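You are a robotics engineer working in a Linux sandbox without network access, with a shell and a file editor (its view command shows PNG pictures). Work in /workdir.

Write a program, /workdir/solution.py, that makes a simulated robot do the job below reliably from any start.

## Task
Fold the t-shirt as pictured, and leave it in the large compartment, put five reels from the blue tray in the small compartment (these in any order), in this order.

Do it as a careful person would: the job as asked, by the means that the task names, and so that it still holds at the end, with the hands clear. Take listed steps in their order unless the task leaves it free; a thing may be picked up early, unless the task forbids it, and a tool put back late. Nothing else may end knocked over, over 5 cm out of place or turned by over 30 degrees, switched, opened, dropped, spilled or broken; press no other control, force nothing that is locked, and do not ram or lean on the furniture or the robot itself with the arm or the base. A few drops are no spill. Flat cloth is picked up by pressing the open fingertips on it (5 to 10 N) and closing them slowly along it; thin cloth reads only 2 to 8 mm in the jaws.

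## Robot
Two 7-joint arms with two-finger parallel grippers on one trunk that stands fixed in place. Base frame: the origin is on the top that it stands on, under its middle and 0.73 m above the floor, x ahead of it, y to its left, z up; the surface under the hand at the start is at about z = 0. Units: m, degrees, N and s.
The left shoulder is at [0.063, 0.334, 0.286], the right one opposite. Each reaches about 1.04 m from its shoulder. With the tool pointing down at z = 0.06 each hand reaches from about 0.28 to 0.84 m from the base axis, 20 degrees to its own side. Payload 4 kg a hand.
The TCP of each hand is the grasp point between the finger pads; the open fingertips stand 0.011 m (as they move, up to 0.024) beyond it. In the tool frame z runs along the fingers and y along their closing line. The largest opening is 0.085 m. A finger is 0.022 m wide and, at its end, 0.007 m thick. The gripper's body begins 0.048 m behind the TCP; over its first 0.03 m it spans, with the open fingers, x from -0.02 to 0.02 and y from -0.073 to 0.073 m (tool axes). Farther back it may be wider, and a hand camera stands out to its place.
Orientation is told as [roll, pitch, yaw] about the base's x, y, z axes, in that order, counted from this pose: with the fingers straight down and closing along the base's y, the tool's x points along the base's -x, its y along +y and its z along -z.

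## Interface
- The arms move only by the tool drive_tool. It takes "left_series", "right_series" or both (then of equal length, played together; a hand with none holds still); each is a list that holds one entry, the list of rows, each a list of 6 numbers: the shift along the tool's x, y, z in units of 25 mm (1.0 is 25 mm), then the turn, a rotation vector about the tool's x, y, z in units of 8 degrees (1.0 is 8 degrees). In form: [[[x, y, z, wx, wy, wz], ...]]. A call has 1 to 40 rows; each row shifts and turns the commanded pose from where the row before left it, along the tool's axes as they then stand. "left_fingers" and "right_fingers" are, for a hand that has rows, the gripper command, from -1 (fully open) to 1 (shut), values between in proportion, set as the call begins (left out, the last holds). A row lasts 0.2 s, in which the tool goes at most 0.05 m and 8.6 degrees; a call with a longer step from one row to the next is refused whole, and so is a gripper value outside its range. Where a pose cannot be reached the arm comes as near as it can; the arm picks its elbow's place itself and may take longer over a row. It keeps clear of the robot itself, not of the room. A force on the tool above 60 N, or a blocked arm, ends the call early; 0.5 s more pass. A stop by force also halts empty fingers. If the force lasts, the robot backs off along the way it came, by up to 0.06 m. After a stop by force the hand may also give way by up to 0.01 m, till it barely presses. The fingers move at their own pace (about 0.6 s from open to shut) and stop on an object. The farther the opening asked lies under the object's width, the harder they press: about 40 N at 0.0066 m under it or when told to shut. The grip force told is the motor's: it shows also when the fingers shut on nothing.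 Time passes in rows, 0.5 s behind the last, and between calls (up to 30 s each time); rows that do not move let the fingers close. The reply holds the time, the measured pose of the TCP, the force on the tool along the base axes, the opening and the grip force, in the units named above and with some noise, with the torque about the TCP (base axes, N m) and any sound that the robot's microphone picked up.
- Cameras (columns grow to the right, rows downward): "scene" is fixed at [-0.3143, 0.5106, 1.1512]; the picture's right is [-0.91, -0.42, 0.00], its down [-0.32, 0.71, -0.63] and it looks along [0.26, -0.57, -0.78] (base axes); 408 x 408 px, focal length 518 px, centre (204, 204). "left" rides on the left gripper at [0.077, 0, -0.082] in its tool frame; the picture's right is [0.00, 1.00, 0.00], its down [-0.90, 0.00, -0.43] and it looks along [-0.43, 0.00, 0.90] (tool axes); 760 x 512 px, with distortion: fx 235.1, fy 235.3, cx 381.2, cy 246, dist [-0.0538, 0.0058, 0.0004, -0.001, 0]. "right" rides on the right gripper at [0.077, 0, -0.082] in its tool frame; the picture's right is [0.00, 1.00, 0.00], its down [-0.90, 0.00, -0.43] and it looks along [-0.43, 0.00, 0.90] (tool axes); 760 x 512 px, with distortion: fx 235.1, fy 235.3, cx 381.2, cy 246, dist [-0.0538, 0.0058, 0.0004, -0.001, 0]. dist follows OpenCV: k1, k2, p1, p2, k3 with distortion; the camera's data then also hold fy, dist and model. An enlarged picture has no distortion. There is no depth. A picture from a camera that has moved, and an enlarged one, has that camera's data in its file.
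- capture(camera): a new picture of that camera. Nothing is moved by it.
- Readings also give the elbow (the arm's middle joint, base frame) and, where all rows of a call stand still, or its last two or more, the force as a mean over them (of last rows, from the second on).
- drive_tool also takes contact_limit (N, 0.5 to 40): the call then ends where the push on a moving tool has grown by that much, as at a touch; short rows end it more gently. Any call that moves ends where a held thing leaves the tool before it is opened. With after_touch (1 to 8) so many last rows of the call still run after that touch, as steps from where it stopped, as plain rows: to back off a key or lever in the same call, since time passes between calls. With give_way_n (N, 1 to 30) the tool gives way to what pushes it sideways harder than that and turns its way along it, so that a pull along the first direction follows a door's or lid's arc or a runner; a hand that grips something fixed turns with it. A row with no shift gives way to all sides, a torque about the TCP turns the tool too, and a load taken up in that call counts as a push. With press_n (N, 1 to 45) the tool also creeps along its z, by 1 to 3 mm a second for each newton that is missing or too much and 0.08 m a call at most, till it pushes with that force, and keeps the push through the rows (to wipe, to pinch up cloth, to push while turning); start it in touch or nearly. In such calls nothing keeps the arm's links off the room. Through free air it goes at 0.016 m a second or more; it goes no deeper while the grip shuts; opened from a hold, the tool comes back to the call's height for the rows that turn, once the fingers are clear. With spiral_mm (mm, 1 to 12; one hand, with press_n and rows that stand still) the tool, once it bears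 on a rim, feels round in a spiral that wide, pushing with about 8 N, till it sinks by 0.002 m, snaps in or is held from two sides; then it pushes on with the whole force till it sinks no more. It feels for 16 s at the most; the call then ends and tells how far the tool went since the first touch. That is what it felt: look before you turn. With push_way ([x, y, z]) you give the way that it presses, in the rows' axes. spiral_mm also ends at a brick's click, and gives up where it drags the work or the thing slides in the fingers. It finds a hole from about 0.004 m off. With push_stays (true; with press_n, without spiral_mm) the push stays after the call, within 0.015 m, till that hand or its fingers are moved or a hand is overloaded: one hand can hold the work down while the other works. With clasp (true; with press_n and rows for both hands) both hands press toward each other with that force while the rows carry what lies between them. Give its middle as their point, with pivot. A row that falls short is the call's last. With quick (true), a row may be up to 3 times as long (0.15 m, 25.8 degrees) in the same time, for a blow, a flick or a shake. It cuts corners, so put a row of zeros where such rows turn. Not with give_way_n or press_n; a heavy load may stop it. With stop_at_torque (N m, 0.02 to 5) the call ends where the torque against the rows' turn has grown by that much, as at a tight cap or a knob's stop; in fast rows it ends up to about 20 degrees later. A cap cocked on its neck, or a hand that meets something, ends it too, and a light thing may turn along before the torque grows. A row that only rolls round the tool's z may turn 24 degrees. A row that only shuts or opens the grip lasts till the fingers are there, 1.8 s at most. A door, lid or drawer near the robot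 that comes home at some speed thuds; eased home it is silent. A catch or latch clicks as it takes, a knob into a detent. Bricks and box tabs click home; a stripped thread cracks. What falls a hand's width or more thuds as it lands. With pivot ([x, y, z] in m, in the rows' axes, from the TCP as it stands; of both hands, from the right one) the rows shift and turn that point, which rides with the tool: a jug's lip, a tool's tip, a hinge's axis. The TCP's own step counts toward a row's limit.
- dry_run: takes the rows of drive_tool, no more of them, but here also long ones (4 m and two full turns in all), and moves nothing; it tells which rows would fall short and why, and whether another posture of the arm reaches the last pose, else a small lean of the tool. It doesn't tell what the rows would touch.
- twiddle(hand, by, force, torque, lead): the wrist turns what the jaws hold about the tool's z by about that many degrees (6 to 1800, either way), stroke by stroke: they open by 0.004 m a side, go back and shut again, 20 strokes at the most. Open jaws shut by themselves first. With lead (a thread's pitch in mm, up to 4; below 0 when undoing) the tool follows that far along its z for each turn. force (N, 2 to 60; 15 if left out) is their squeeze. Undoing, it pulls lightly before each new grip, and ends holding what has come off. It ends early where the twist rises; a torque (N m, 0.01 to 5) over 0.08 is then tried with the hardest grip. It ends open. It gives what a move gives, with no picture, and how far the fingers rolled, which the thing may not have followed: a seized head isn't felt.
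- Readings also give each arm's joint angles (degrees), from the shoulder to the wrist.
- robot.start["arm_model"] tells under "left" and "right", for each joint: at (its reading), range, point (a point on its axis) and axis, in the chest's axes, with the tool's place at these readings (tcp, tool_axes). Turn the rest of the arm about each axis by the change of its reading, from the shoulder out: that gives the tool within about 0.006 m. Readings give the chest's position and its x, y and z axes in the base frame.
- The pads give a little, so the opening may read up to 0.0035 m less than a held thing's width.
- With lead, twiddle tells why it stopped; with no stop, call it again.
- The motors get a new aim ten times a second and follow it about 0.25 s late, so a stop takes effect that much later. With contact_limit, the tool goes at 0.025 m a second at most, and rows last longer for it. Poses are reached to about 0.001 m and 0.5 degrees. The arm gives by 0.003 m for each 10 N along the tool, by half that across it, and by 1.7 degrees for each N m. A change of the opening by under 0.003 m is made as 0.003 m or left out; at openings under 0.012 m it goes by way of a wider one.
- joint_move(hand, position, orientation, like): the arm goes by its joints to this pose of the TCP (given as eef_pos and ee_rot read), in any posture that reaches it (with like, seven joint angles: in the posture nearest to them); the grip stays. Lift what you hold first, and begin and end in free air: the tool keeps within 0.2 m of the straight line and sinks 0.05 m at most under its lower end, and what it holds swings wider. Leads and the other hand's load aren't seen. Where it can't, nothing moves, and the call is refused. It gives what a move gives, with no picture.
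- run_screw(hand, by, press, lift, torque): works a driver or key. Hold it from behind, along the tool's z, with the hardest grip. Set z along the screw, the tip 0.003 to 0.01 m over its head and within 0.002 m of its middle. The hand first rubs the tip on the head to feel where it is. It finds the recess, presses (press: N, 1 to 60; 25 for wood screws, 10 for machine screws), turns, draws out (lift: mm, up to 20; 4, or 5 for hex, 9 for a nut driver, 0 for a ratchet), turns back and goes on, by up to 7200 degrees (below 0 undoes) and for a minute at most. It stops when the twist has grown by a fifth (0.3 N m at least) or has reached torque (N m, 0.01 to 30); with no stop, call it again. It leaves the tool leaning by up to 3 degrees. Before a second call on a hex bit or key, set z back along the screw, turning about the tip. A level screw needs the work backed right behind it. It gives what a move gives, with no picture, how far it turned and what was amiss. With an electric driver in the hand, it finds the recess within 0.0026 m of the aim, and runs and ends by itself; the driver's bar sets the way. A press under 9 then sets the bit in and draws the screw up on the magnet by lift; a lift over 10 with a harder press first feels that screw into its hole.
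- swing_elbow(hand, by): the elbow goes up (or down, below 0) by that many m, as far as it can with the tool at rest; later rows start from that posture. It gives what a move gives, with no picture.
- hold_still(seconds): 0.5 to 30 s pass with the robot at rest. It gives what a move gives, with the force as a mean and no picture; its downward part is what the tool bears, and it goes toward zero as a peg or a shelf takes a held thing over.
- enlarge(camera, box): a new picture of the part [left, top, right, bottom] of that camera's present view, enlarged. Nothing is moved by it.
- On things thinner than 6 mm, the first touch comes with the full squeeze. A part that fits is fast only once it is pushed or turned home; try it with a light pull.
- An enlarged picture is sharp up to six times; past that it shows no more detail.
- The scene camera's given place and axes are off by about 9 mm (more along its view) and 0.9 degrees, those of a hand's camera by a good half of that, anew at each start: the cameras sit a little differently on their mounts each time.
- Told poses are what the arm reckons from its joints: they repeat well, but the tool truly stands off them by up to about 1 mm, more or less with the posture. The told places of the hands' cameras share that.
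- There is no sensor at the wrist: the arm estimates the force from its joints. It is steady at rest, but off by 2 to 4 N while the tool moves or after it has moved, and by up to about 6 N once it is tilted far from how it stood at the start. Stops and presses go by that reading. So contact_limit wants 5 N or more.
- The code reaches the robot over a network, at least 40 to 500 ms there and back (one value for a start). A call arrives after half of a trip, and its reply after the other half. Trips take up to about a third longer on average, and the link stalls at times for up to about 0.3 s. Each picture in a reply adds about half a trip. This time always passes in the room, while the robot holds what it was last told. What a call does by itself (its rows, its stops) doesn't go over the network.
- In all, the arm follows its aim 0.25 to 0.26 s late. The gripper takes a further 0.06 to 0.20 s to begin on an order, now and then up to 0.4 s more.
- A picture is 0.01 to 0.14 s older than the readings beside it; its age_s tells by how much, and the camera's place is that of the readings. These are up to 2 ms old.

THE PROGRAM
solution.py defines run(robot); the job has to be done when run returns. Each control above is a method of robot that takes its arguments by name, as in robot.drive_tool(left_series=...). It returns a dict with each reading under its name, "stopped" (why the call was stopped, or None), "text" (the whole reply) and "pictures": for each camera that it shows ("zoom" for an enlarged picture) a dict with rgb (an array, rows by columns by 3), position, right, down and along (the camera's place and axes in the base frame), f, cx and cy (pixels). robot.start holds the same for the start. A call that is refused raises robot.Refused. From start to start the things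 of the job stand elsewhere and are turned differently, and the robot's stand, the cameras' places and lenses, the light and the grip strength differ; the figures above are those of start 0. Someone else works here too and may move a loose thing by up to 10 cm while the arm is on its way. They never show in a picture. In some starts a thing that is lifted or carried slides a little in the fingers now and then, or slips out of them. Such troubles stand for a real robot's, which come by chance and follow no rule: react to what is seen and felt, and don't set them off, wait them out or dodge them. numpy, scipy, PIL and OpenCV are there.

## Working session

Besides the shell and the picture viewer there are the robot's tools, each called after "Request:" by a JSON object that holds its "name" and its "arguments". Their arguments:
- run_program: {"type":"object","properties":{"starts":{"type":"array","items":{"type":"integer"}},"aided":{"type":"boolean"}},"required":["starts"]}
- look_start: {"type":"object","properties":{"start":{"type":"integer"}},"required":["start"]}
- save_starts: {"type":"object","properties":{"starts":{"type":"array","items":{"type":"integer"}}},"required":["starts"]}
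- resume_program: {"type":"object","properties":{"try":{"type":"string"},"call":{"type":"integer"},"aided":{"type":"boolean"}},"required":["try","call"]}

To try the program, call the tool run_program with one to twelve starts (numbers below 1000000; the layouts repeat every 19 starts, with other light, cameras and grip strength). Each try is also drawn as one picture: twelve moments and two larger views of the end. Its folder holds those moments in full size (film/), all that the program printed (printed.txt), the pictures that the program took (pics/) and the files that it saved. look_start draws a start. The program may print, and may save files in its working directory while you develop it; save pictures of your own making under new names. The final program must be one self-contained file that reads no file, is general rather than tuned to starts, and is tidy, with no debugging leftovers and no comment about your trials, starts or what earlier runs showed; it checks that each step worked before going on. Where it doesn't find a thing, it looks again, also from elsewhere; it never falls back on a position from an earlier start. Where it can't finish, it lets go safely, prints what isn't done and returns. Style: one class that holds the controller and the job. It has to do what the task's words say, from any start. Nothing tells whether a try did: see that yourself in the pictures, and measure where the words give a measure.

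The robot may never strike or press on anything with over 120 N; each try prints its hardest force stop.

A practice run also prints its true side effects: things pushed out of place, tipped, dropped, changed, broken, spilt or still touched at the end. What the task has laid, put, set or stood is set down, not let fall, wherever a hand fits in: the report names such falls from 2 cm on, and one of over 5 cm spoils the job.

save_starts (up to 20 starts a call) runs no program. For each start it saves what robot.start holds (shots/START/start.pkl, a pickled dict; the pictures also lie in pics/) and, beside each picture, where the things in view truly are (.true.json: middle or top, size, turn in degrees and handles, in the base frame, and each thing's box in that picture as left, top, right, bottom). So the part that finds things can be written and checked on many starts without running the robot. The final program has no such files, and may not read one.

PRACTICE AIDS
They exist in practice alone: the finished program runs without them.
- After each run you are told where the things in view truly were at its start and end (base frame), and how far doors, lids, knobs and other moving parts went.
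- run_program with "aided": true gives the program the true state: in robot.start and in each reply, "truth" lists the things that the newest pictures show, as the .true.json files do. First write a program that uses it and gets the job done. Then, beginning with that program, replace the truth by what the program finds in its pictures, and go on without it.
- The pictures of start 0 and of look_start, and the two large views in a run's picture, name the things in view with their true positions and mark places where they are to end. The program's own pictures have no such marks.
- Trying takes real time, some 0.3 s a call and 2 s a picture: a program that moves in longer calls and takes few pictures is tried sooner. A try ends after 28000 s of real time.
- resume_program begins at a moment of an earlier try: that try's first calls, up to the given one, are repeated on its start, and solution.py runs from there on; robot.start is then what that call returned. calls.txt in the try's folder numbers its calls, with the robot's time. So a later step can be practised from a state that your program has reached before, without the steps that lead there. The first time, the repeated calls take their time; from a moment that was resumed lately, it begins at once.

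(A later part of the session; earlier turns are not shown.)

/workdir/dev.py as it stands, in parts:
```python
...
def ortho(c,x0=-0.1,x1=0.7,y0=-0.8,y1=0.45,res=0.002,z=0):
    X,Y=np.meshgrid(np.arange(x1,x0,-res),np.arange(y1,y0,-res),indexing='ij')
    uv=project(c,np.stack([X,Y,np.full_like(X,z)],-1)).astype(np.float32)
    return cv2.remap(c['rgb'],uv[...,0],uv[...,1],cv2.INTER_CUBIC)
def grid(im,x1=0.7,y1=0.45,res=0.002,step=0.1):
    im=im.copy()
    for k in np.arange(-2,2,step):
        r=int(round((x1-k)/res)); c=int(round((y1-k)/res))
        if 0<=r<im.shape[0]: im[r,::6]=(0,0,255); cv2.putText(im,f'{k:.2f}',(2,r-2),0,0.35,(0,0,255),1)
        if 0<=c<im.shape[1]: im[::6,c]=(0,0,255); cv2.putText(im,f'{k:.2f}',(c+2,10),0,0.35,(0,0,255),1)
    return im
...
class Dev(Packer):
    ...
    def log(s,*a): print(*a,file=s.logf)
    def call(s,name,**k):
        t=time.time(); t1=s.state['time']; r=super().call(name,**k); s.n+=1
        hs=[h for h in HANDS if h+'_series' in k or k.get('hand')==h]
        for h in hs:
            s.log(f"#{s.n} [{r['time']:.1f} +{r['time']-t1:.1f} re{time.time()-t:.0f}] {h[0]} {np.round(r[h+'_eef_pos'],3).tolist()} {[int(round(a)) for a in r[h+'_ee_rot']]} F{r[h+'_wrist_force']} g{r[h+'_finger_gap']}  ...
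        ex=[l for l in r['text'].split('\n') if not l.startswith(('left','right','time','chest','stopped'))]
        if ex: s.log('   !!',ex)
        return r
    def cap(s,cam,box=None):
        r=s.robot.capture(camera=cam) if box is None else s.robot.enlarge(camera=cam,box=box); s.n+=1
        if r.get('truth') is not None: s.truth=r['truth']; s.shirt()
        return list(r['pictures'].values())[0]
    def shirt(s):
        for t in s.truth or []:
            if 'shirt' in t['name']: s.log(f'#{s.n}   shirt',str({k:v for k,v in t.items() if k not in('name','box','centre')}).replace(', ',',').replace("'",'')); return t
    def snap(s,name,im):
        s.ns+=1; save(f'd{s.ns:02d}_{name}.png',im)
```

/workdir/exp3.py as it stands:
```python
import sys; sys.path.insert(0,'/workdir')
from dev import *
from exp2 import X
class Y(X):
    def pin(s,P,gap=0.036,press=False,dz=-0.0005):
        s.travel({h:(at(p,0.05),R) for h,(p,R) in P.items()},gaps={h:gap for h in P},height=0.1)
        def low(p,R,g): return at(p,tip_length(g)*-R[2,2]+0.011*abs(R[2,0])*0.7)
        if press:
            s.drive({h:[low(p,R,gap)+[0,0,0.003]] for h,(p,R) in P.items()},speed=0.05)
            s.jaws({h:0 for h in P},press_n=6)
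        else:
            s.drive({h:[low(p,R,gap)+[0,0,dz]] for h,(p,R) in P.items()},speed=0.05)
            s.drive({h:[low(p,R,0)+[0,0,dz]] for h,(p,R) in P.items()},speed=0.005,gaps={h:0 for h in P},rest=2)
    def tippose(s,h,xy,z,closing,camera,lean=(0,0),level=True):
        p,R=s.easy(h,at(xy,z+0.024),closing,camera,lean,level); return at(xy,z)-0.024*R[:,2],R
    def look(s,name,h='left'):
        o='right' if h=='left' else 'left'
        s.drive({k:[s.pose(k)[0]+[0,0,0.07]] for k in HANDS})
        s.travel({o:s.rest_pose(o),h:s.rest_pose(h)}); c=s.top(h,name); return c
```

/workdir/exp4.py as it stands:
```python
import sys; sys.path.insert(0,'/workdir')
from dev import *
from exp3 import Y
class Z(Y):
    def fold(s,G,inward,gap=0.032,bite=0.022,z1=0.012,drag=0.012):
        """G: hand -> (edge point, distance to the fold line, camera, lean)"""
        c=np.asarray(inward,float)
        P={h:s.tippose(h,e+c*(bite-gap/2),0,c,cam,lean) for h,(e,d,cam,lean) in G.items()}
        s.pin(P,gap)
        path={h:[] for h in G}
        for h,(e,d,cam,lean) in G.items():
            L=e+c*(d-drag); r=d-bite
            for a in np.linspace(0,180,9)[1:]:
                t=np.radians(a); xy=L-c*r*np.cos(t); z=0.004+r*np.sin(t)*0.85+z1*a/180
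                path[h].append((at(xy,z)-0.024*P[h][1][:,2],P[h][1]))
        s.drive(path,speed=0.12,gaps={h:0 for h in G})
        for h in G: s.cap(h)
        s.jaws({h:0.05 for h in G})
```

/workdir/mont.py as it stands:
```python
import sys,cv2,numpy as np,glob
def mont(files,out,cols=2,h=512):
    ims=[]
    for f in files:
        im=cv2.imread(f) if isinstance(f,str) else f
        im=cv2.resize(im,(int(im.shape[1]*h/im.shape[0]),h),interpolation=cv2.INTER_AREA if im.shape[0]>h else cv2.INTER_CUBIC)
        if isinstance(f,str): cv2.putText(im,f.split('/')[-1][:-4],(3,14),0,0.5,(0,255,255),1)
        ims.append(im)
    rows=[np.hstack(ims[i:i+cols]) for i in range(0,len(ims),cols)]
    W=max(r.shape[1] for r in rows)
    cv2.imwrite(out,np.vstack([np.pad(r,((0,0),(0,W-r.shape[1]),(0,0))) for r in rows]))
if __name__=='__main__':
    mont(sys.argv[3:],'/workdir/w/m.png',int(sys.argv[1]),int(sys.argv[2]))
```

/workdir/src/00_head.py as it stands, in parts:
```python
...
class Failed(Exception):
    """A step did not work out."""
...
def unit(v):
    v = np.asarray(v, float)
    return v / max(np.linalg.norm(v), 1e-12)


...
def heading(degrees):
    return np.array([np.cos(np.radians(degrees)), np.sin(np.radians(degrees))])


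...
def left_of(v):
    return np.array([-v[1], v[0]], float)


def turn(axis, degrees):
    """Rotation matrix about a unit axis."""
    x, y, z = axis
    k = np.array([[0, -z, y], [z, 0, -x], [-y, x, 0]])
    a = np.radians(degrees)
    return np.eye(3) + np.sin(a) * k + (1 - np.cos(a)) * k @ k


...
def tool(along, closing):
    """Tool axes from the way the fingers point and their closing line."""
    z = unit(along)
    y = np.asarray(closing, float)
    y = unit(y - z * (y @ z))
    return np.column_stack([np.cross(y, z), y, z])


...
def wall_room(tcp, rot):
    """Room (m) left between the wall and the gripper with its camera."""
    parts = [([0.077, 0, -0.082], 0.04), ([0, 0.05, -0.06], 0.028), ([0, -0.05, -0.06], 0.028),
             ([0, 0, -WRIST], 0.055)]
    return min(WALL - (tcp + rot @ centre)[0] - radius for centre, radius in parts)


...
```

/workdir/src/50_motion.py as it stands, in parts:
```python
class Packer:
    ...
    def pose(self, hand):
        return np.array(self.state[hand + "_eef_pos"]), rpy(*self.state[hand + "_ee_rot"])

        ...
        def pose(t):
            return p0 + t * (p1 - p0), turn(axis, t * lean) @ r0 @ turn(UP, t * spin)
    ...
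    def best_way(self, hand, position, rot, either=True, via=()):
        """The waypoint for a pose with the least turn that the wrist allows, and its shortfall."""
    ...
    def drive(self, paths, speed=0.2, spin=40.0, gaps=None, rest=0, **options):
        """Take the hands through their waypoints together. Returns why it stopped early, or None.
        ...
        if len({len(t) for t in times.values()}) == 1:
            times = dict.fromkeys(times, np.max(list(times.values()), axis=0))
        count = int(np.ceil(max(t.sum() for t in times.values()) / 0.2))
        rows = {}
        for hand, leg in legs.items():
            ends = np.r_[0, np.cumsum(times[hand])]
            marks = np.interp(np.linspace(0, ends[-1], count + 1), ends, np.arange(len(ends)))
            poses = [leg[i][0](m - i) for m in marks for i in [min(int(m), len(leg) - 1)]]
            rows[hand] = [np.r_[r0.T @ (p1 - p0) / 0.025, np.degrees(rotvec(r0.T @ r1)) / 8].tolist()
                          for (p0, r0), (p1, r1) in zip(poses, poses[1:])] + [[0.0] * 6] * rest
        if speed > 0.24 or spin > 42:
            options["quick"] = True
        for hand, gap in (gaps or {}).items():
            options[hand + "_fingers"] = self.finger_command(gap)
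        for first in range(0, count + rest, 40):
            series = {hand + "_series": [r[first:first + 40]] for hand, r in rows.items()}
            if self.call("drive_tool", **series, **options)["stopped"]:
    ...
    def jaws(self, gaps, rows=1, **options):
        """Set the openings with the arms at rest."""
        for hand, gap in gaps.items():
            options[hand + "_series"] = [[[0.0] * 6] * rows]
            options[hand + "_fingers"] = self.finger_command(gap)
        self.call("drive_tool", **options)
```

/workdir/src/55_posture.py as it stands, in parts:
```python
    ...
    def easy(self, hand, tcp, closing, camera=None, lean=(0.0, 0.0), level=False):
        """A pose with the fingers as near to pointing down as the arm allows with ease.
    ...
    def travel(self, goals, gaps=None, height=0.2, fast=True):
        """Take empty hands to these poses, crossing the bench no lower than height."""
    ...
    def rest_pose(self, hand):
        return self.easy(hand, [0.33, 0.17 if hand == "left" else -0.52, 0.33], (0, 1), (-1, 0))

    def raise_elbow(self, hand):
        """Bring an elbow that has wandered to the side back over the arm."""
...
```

View /workdir/w/m.png

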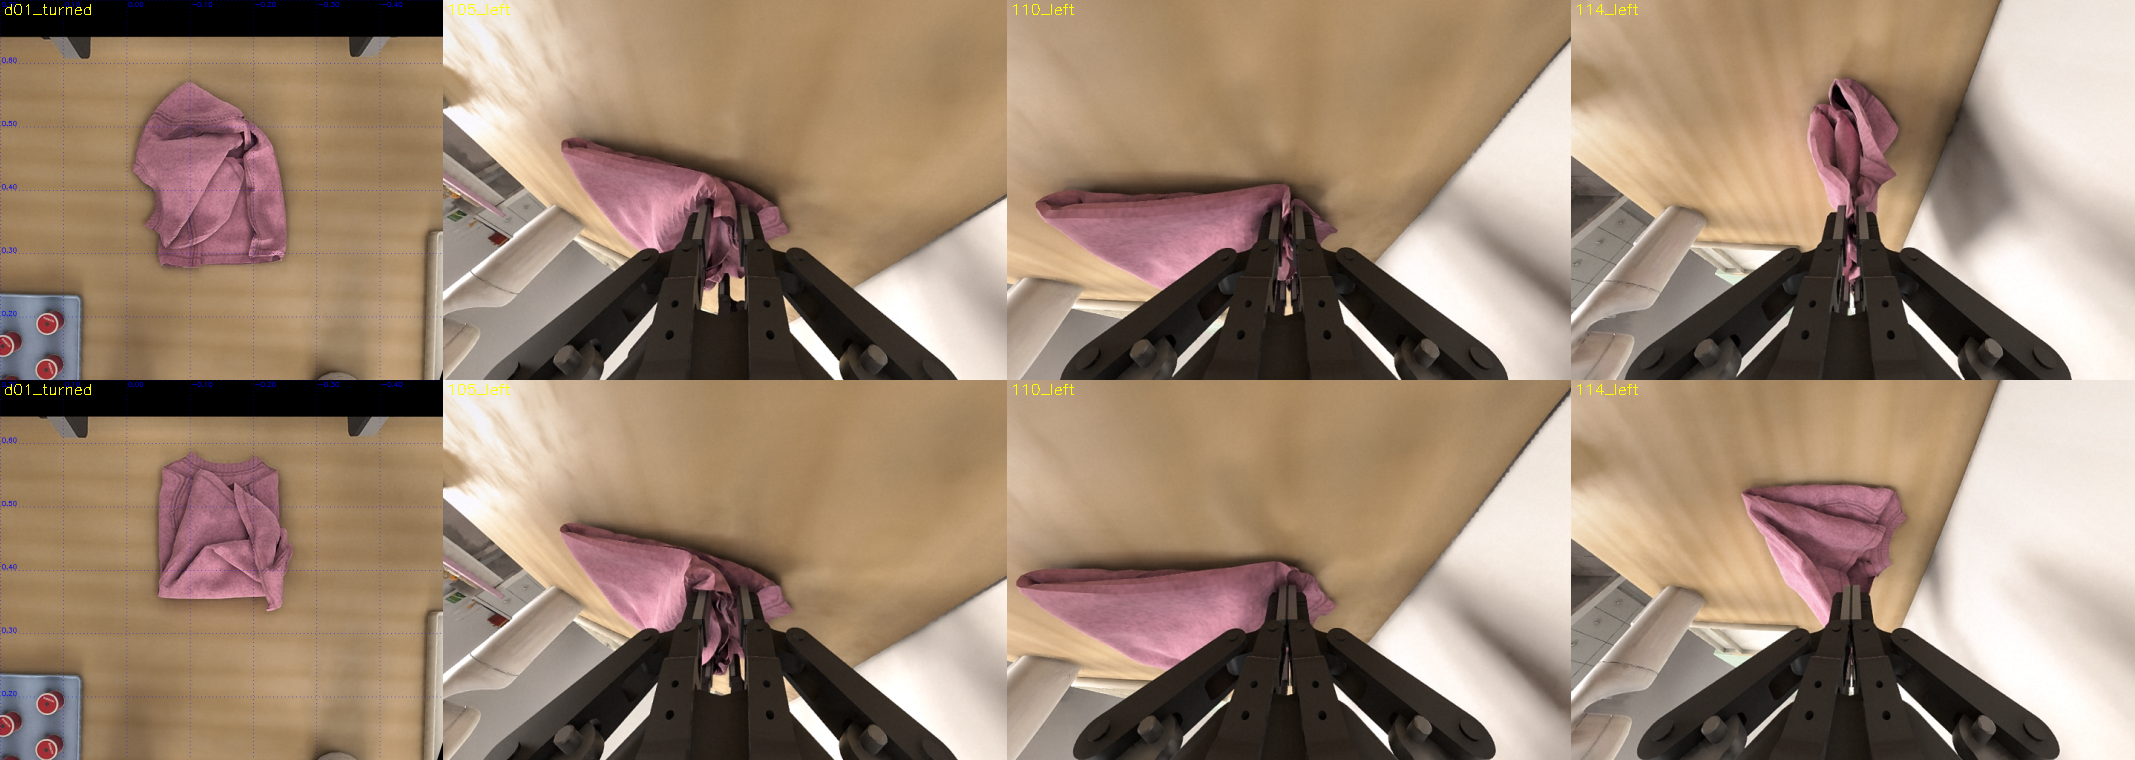

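```bash
cd /workdir; python3 - <<'E'
p='src/50_motion.py'; s=open(p).read()
s=s.replace("""            rows[hand] = [np.r_""","""            if min(wall_room(*pose) for pose in poses) < min(wall_room(*poses[0]), 0.0) - 0.004:
                raise Failed(f"the {hand} hand would touch the wall")
            rows[hand] = [np.r_""")
open(p,'w').write(s)
p='dev.py'; s=open(p).read()
s=s.replace("""ex=[l for l in r['text'].split('\\n') if not l.startswith(('left','right','time','chest','stopped'))]""","""ex=[l for l in r['text'].split('\\n') if not l.startswith(('left','right','time','chest','stopped')) and 'so far' not in l]""")
s=s.replace("""            if 'shirt' in t['name']: s.log(f'#{s.n}   shirt',str({k:v for k,v in t.items() if k not in('name','box','centre')}).replace(', ',',').replace("'",'')); return t""",
"""            if 'shirt' in t['name']:
                m=lambda a:str((np.array(a)*1000).round().astype(int).tolist()).replace(', ',',')
                l=f"   S top {m(t['top_z'])} own {m(t['own_corners'])} neck {m(t['neck'])} open {t['lies_open']}"
                if l!=getattr(s,'last',''): s.log(l)
                s.last=l; return t""")
s=s.replace("""{np.round(r[h+'_eef_pos'],3).tolist()}""","""{(np.array(r[h+'_eef_pos'])*1000).round().astype(int).tolist()}""").replace("""F{r[h+'_wrist_force']} g{r[h+'_finger_gap']}""","""F{[int(round(f)) for f in r[h+'_wrist_force']]} g{r[h+'_finger_gap']*1000:.1f}""").replace("""[{r['time']:.1f} +{r['time']-t1:.1f} re{time.time()-t:.0f}]""","""{r['time']:.0f}s""")
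open(p,'w').write(s)
E
cat > show.sh <<'E'
#!/bin/bash
# compact log of the newest run(s)
for R in $(ls -d /workdir/runs/* | tail -${1:-1}); do echo $R; sed 's/ q\[[^]]*\]//' $R/log.txt | cut -c1-200; tail -3 $R/printed.txt; done
E
chmod +x show.sh
cat > exp8.py <<'E'
import sys; sys.path.insert(0,'/workdir')
from dev import *
from exp4 import Z
def run(robot):
    s=Z(robot)
    s.travel({'left':s.rest_pose('left')}); s.raise_elbow('left'); s.raise_elbow('right')
    yc=-0.143
    def RR(h,lean,t=0):
        R=tool([0,-np.sin(np.radians(lean)),-np.cos(np.radians(lean))],[1,0,0])
        if R[1,0]*SIDE[h]<0: R=R@turn(UP,180)
        return turn([0,1,0],-t)@R
    LE={'left':12,'right':0}
    def T(x,z,y=yc,t=0,half=0.068): return {h:(np.array([x+(0.003 if h=='right' else -0.003),y+SIDE[h]*half,z])-0.024*RR(h,LE[h],t)[:,2],RR(h,LE[h],t)) for h in HANDS}
    def path(*L): return {h:[l[h] for l in L] for h in HANDS}
    gap=0.045
    s.travel(T(0.395,0.05,t=15),gaps={h:gap for h in HANDS},height=0.12)
    s.drive(path(T(0.397,0.005,t=15)),speed=0.08)
    s.drive(path(T(0.405,0.003,t=15)),speed=0.03,gaps={h:0 for h in HANDS},rest=2)
    for h in HANDS: s.cap(h)
    s.drive(path(T(0.42,0.08,t=10),T(0.46,0.17),T(0.48,0.235),T(0.33,0.235)),speed=0.23,gaps={h:0 for h in HANDS})
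    for h in HANDS: s.cap(h)
    s.drive(path(T(0.33,0.19),T(0.39,0.16),T(0.47,0.09,t=-5),T(0.525,0.015,t=-8)),speed=0.2)
    for h in HANDS: s.cap(h)
    s.jaws({h:0.025 for h in HANDS})
    s.drive(path(T(0.55,0.025,t=0),T(0.55,0.06)),speed=0.1)
    s.look('turned')
E
cp exp8.py solution.py
```

```text
(no output)
```

Request:
{"name": "resume_program", "arguments": {"try": "011_start0", "call": 84, "aided": true}}

```text
start 0: the program ran to its end; ended at 225 s after 21 calls; force stops 0; side effects: none; picture: runs/015_start0/film.png
truly, at the start (base frame, m): pink t-shirt middle [0.192, -0.151, 0.032], its own corners (two of the hem, then the upper outer ends) [[0.113, -0.155, 0.001], [0.185, -0.146, 0.001], [0.241, -0.249, 0.001], [0.137, -0.074, 0.001]], the middle of its top edge [0.276, -0.173, 0.005], 21% lying open; reel middle [0.089, 0.185, 0.015], turned 173.0 degrees; small compartment top [0.011, -0.583, 0.004], turned -92.0 degrees; reel middle [0.053, 0.12, 0.015], turned 148.0 degrees; reel middle [0.159, 0.183, 0.015], turned -137.0 degrees; reel middle [0.192, 0.116, 0.015], turned -112.0 degrees; reel middle [0.122, 0.118, 0.015], turned -162.0 degrees; folding leaflet middle [0.509, -0.284, 0.133], turned -86.0 degrees; kit tray middle [0.148, -0.587, 0.011], turned -92.0 degrees
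truly, at the end (base frame, m): large compartment top [0.187, -0.588, 0.004], turned -92.0 degrees; pink t-shirt middle [0.472, -0.153, 0.013], its own corners (two of the hem, then the upper outer ends) [[0.368, -0.22, 0.016], [0.357, -0.088, 0.007], [0.471, -0.148, 0.007], [0.469, -0.214, 0.016]], the middle of its top edge [0.365, -0.177, 0.008], 28% lying open; reel middle [0.089, 0.185, 0.015], turned 173.0 degrees; small compartment top [0.011, -0.583, 0.004], turned -92.0 degrees; reel middle [0.053, 0.12, 0.015], turned 148.0 degrees; reel middle [0.159, 0.183, 0.015], turned -137.0 degrees; reel middle [0.192, 0.116, 0.015], turned -112.0 degrees; reel middle [0.122, 0.118, 0.015], turned -162.0 degrees; kit tray middle [0.148, -0.587, 0.011], turned -92.0 degrees
```

```bash
cd /workdir; ./show.sh; R=$(ls -d runs/* | tail -1); python3 mont.py 3 380 $R/d0*.png $(ls $R/pics/*_left.png $R/pics/*_right.png| sort | tail -6 | head -5)
```

```text
/workdir/runs/015_start0
#1 189s l [330,169,330] [0,0,0] F[1,0,1] g85.3 0 
#2 192s l [330,168,330] [0,0,0] F[1,-1,2] g85.3 0 
#3 196s r [331,-520,330] [0,0,0] F[-1,-1,1] g30.0 0 
#4 201s l [387,-70,74] [16,-12,-93] F[1,-1,3] g45.2 0 
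#4 201s r [392,-211,73] [-15,0,90] F[-2,0,3] g44.8 0 
#5 203s l [388,-71,30] [15,-12,-93] F[0,-1,6] g45.2 0 
#5 203s r [393,-211,28] [-15,0,90] F[-2,-1,5] g45.2 1 
#6 205s l [397,-70,29] [16,-12,-93] F[2,-2,10] g8.0 25 
#6 205s r [405,-210,30] [-16,0,90] F[-1,1,12] g8.8 40 
   S top 43 own [[588,-184,9],[584,-95,4],[454,-143,24],[471,-205,9]] neck [563,-150,2] open 0.24
#9 209s l [327,-70,254] [0,-12,-90] F[2,-1,1] g7.6 24 
#9 209s r [334,-212,256] [1,0,90] F[-1,2,-1] g8.0 37 
   S top 262 own [[351,-210,44],[351,-93,44],[349,-146,162],[336,-212,161]] neck [331,-170,62] open 0.09
   S top 262 own [[345,-210,44],[344,-94,44],[347,-146,161],[334,-212,161]] neck [325,-170,62] open 0.09
#12 212s l [525,-70,37] [-9,-12,-88] F[-1,-2,2] g7.6 23 
#12 212s r [532,-210,39] [8,0,90] F[-3,0,2] g8.0 37 
   S top 44 own [[368,-221,19],[355,-88,7],[470,-147,7],[469,-213,15]] neck [365,-177,13] open 0.25
#15 213s l [525,-70,37] [-8,-12,-88] F[0,-1,1] g25.6 0 
#15 213s r [532,-210,38] [8,0,90] F[-1,0,1] g25.2 0 
#16 214s l [546,-70,84] [0,-12,-90] F[1,-1,0] g25.6 0 
#16 214s r [553,-211,83] [0,0,90] F[-1,1,1] g25.2 0 
#17 216s l [547,-70,154] [0,-12,-90] F[0,-1,1] g25.6 0 
#17 216s r [552,-210,153] [0,0,90] F[-1,-1,2] g25.2 0 
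#18 221s l [330,170,330] [0,0,0] F[1,-3,0] g25.6 0 
#18 221s r [328,-519,331] [0,0,0] F[-1,1,1] g25.2 0 
#19 224s l [381,-140,400] [0,5,0] F[1,0,2] g84.8 0 
   S top 39 own [[368,-220,16],[357,-88,7],[471,-148,7],[469,-214,16]] neck [365,-177,8] open 0.28
```

View /workdir/w/m.png

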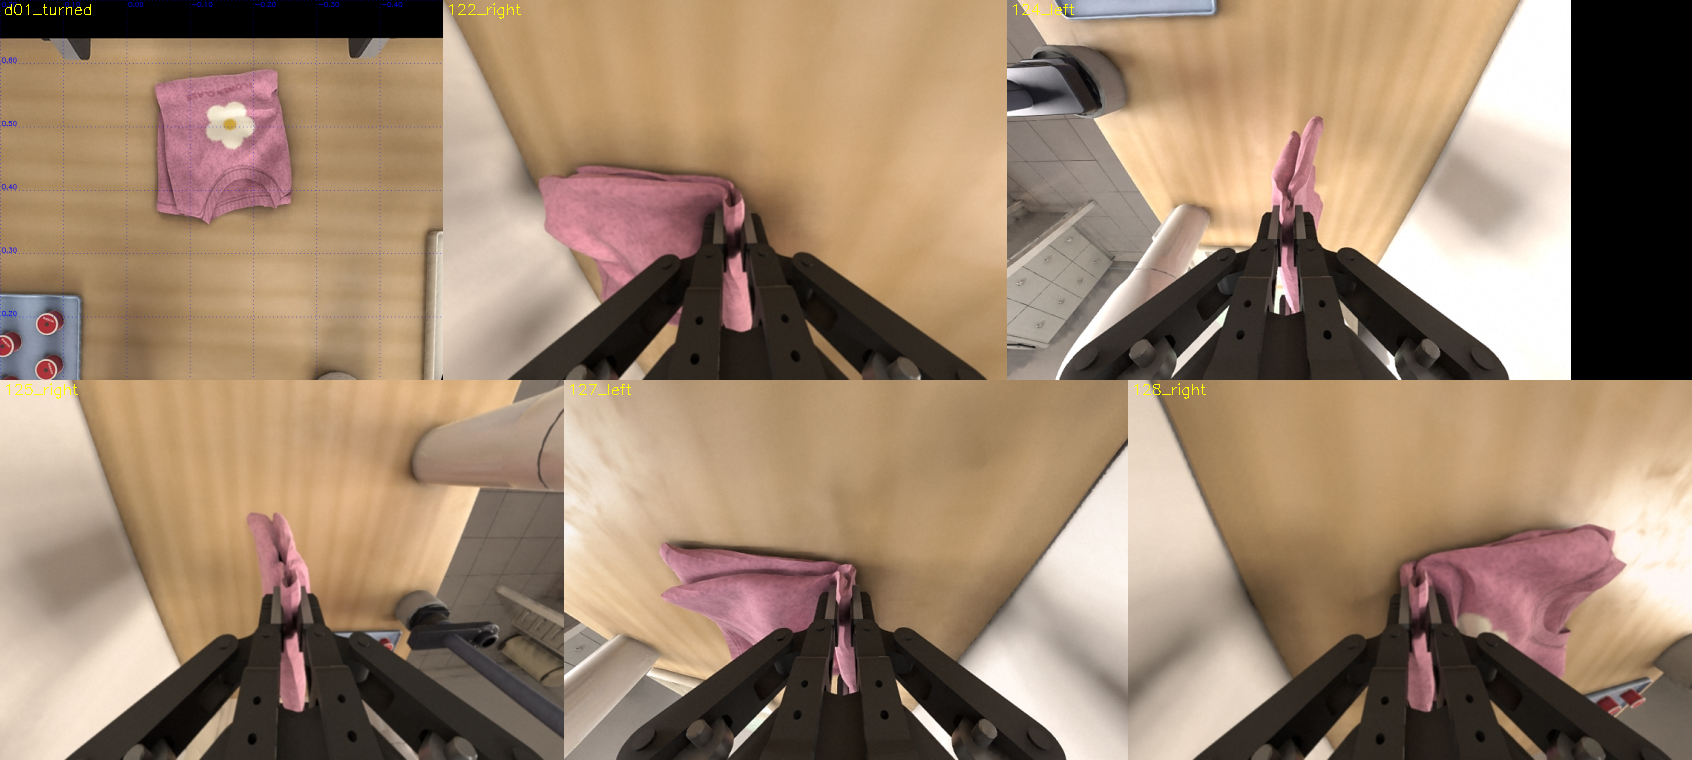

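```bash
cd /workdir; cat > exp9.py <<'E'
import sys; sys.path.insert(0,'/workdir')
from dev import *
from exp4 import Z
class V(Z):
    def carry(s,G,c,gap=0.028,z1=0.012,tilt={},stroke=0.025,hk=0.85):
        """G: hand -> (pinch centre, target, camera, lean)"""
        P={h:s.tippose(h,g,0,c,cam,lean) for h,(g,t,cam,lean) in G.items()}
        s.pin(P,gap,dz=0.0012)
        path={h:[] for h in G}; ax=at(left_of(c),0)
        for h,(g,t,cam,lean) in G.items():
            r=np.linalg.norm(t-g)/2
            for a in np.linspace(0,1,9)[1:]:
                xy=g+(t-g)*(1-np.cos(np.pi*a))/2; z=0.004+r*np.sin(np.pi*a)*hk+z1*a
                R=turn(ax,tilt.get(h,0)*a)@P[h][1]
                path[h].append((at(xy,z)-0.024*R[:,2],R))
        s.drive(path,speed=0.12,gaps={h:0 for h in G})
        for h in G: s.cap(h)
        s.jaws({h:0.02 for h in G})
        s.drive({h:[s.pose(h)[0]+at(c*stroke,0.003),s.pose(h)[0]+at(c*(stroke+0.005),0.05)] for h in G},speed=0.12)
    def peek(s,h,name,xy):
        s.drive({h:[(at(xy,0.2),s.easy(h,at(xy,0.2),(0,1),(1,0))[1])]},gaps={h:0.05})
        c=s.cap(h); s.snap(name,grid(ortho(c,0.3,0.65,-0.4,0.15,0.001,0.005),0.65,0.15,0.001)); return s.shirt()
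def run(robot):
    s=V(robot)
    O=np.array([0.168,-0.14]); ev=unit([0.586-0.168,-0.128+0.14]); eu=left_of(ev)
    W=lambda u,w: O+u*eu+w*ev
    s.travel({'left':s.rest_pose('left')})
    s.carry({'left':(W(-0.152,0.018),W(-0.043,0.018),(1,0),(-0.28,0)),'right':(W(-0.14,0.33),W(-0.04,0.33),(1,0),(0,0))},eu,tilt={'left':25},stroke=0.02)
    t=s.peek('right','z1',[0.47,-0.22]); k=np.array(t['own_corners'][3][:2])
    s.carry({'right':(k+0.008*eu-0.008*ev,W(0.045,0.33),(1,0),(0,0))},eu,tilt={'right':20},z1=0.015,hk=0.7)
    s.look('right'); t=s.shirt()
    s.travel({'left':s.rest_pose('left')})
    k=np.array(t['own_corners'][1][:2]); O=k-0.158*eu
    s.carry({'right':(W(0.152,0.018),W(0.043,0.018),(1,0),(0,0)),'left':(W(0.14,0.33),W(0.04,0.33),(1,0),(0,0))},-eu,stroke=0.02)
    t=s.peek('left','z2',[0.47,-0.06]); k=np.array(t['own_corners'][2][:2])
    s.carry({'left':(k-0.008*eu-0.008*ev,W(-0.045,0.33),(1,0),(0,0))},-eu,z1=0.022,hk=0.7)
    s.look('left')
E
cp exp9.py solution.py
```

```text
(no output)
```

Request:
{"name": "resume_program", "arguments": {"try": "008_start0", "call": 43, "aided": true}}

```text
start 0: the program ran to its end; ended at 187 s after 46 calls; force stops 0; side effects: none; picture: runs/016_start0/film.png
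truly, at the start (base frame, m): pink t-shirt middle [0.192, -0.151, 0.032], its own corners (two of the hem, then the upper outer ends) [[0.113, -0.155, 0.001], [0.185, -0.146, 0.001], [0.241, -0.249, 0.001], [0.137, -0.074, 0.001]], the middle of its top edge [0.276, -0.173, 0.005], 21% lying open; reel middle [0.089, 0.185, 0.015], turned 173.0 degrees; small compartment top [0.011, -0.583, 0.004], turned -92.0 degrees; reel middle [0.053, 0.12, 0.015], turned 148.0 degrees; reel middle [0.159, 0.183, 0.015], turned -137.0 degrees; reel middle [0.192, 0.116, 0.015], turned -112.0 degrees; reel middle [0.122, 0.118, 0.015], turned -162.0 degrees; folding leaflet middle [0.509, -0.284, 0.133], turned -86.0 degrees; kit tray middle [0.148, -0.587, 0.011], turned -92.0 degrees
truly, at the end (base frame, m): large compartment top [0.187, -0.588, 0.004], turned -92.0 degrees; pink t-shirt middle [0.392, -0.128, 0.009], its own corners (two of the hem, then the upper outer ends) [[0.174, -0.112, 0.011], [0.167, -0.126, 0.023], [0.505, -0.184, 0.023], [0.493, -0.08, 0.015]], the middle of its top edge [0.585, -0.119, 0.002], 40% lying open; reel middle [0.089, 0.185, 0.015], turned 173.0 degrees; small compartment top [0.011, -0.583, 0.004], turned -92.0 degrees; reel middle [0.053, 0.12, 0.015], turned 148.0 degrees; reel middle [0.159, 0.183, 0.015], turned -137.0 degrees; reel middle [0.192, 0.116, 0.015], turned -112.0 degrees; reel middle [0.122, 0.118, 0.015], turned -162.0 degrees; kit tray middle [0.148, -0.587, 0.011], turned -92.0 degrees
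```

```bash
cd /workdir; ./show.sh | grep -v "330\]\|331\]\|329\]"; R=$(ls -d runs/* | tail -1); python3 mont.py 2 500 $R/d0*.png
```

```text
/workdir/runs/016_start0
#2 108s l [196,-292,50] [0,-16,-178] F[0,0,2] g28.0 0 
#2 108s r [502,-271,49] [0,0,-179] F[0,0,1] g28.4 0 
#3 110s l [198,-291,28] [0,-16,-178] F[0,0,4] g28.4 0 
#3 110s r [502,-271,27] [0,0,-179] F[-2,0,7] g28.8 0 
#4 116s l [198,-291,28] [0,-16,-178] F[1,-1,7] g2.4 40 
#4 116s r [503,-271,28] [0,0,-179] F[-2,-1,10] g3.2 12 
#5 118s l [194,-172,34] [25,-14,175] F[1,-1,1] g2.4 40 
#5 118s r [497,-170,37] [0,0,-178] F[0,2,1] g3.2 11 
   S top 30 own [[166,-183,30],[163,11,2],[474,67,5],[478,-244,1]] neck [586,-135,2] open 0.74
   S top 30 own [[165,-184,30],[163,11,2],[474,67,5],[478,-244,1]] neck [586,-135,2] open 0.74
#8 119s l [193,-172,34] [26,-14,175] F[1,-1,0] g20.4 0 
#8 119s r [497,-169,36] [0,0,-178] F[0,2,1] g20.0 0 
#9 120s l [192,-147,85] [26,-14,175] F[0,-1,0] g20.4 0 
#9 120s r [497,-145,87] [0,0,-178] F[-2,1,0] g20.0 0 
#10 122s r [470,-220,200] [0,0,180] F[0,-1,1] g50.0 0 
   S top 30 own [[161,-174,19],[163,11,2],[474,67,5],[478,-244,1]] neck [585,-135,2] open 0.74
#12 123s r [470,-237,49] [0,0,-178] F[-1,0,1] g28.0 0 
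#13 125s r [471,-236,28] [0,0,-178] F[-3,1,7] g28.4 0 
#14 131s r [471,-237,28] [0,0,-178] F[-2,-1,13] g2.8 14 
#15 133s r [495,-77,37] [20,0,-178] F[0,-1,2] g2.8 14 
   S top 36 own [[171,-103,17],[163,11,2],[474,67,5],[498,-88,8]] neck [586,-135,2] open 0.67
#17 135s r [495,-77,37] [20,0,-178] F[1,0,2] g19.6 0 
#18 136s r [494,-47,88] [20,0,-178] F[-2,0,3] g19.6 0 
#19 137s l [192,-147,154] [26,-14,175] F[0,-1,1] g20.4 0 
#19 137s r [494,-48,158] [20,0,-178] F[-2,0,1] g19.6 0 
#21 144s l [379,-141,398] [0,5,0] F[-1,-2,1] g85.3 0 
   S top 26 own [[171,-104,17],[163,11,2],[474,67,5],[495,-69,19]] neck [586,-135,2] open 0.67
#25 151s l [494,1,52] [0,0,-179] F[-1,-1,2] g27.6 0 
#25 151s r [181,5,51] [0,0,-178] F[0,1,1] g27.6 0 
#26 152s l [494,2,26] [0,0,-179] F[0,0,3] g28.0 0 
#26 152s r [181,6,26] [0,0,-178] F[-4,-1,6] g28.0 1 
#27 158s l [494,2,26] [0,0,-179] F[1,0,6] g2.8 8 
#27 158s r [182,5,26] [0,0,-178] F[-3,0,9] g2.4 40 
#28 161s l [495,-97,38] [0,0,-178] F[1,0,4] g2.4 8 
#28 161s r [183,-103,38] [0,0,-178] F[-2,1,1] g2.4 40 
   S top 41 own [[172,-110,8],[166,-96,19],[491,-20,14],[493,-76,7]] neck [584,-127,2] open 0.45
   S top 41 own [[171,-110,8],[166,-96,19],[491,-20,14],[493,-76,7]] neck [584,-127,2] open 0.45
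#31 163s l [495,-96,37] [0,0,-178] F[-1,1,3] g19.6 0 
#31 163s r [184,-103,38] [0,0,-178] F[-2,1,1] g20.4 0 
#32 164s l [496,-121,88] [0,0,-178] F[1,-1,1] g19.6 0 
#32 164s r [184,-128,88] [0,0,-178] F[0,1,0] g20.4 0 
#33 166s l [470,-60,200] [0,0,-180] F[1,-1,2] g50.4 0 
   S top 42 own [[172,-111,9],[162,-106,24],[488,-14,12],[492,-69,11]] neck [585,-119,2] open 0.45
#35 168s l [480,-23,51] [0,0,-178] F[2,0,0] g27.6 0 
#36 169s l [480,-22,26] [0,0,-178] F[1,-2,5] g27.6 0 
#37 171s l [481,-22,27] [0,0,-178] F[1,-1,7] g3.2 33 
#38 174s l [498,-182,47] [0,0,-178] F[2,1,2] g3.2 32 
   S top 45 own [[174,-112,11],[167,-126,24],[507,-179,15],[493,-82,16]] neck [585,-119,2] open 0.4
#40 175s l [497,-182,47] [0,0,-178] F[2,1,2] g20.0 0 
#41 176s l [499,-212,97] [0,0,-178] F[-2,0,1] g20.4 0 
#42 178s l [499,-211,166] [0,0,-178] F[1,0,2] g20.4 0 
#42 178s r [185,-128,157] [0,0,-178] F[-1,0,1] g20.4 0 
#44 187s l [382,-140,396] [0,6,0] F[1,0,1] g85.3 0 
   S top 32 own [[174,-112,11],[167,-126,23],[505,-184,23],[493,-80,15]] neck [585,-119,2] open 0.4
```

View /workdir/w/m.png

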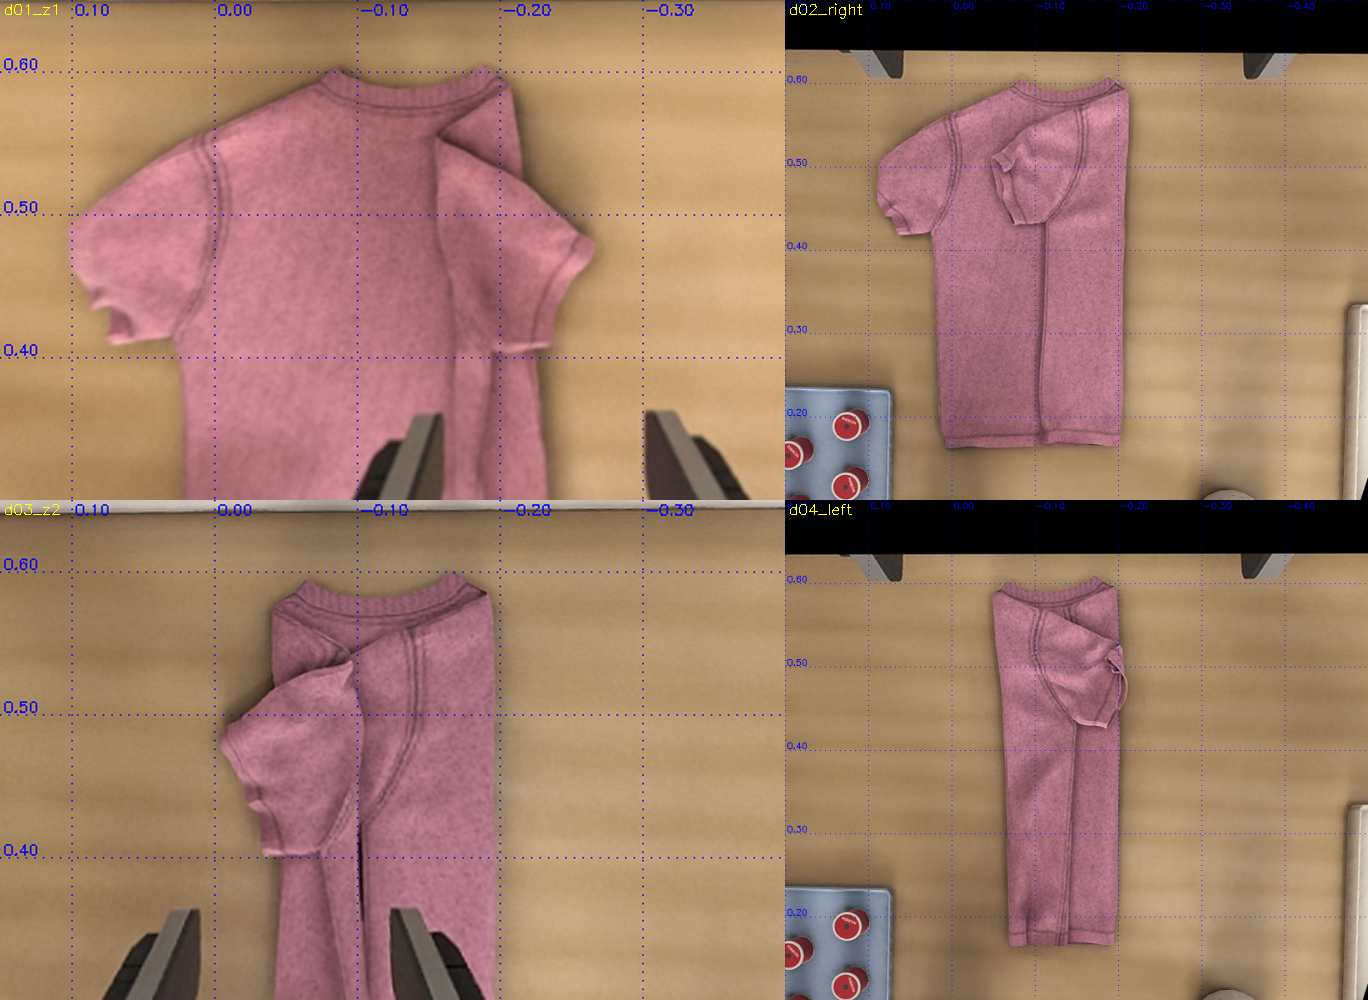

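```bash
cd /workdir; cat > exp10.py <<'E'
import sys; sys.path.insert(0,'/workdir')
from dev import *
def run(robot):
    s=Dev(robot)
    s.travel({h:s.rest_pose(h) for h in HANDS},height=0.35,gaps={h:OPEN for h in HANDS})
    for h in HANDS: s.cap(h)
    for x,off,z,cam,lean in ((0.30,0.02,0.26,125,(0.35,0.25)),(0.36,-0.02,0.36,70,(-0.2,0.3)),(0.30,0.04,0.22,15,(0.1,-0.1)),(0.33,0.0,0.33,-40,(0.2,0.35)),(0.30,0.0,0.33,0,(0.3,0.0))):
        P={}
        for h in HANDS:
            k=SIDE[h]; d=heading(-k*cam); y=(0.1 if k>0 else -0.5)+k*off
            P[h]=s.easy(h,[x,y,z],left_of(d),d,(lean[0],-k*lean[1]))
        s.drive({h:[s.best_way(h,*P[h],False)[0]] for h in HANDS},speed=0.3,spin=70)
        for h in HANDS: s.cap(h)
E
cp exp10.py solution.py
```

```text
(no output)
```

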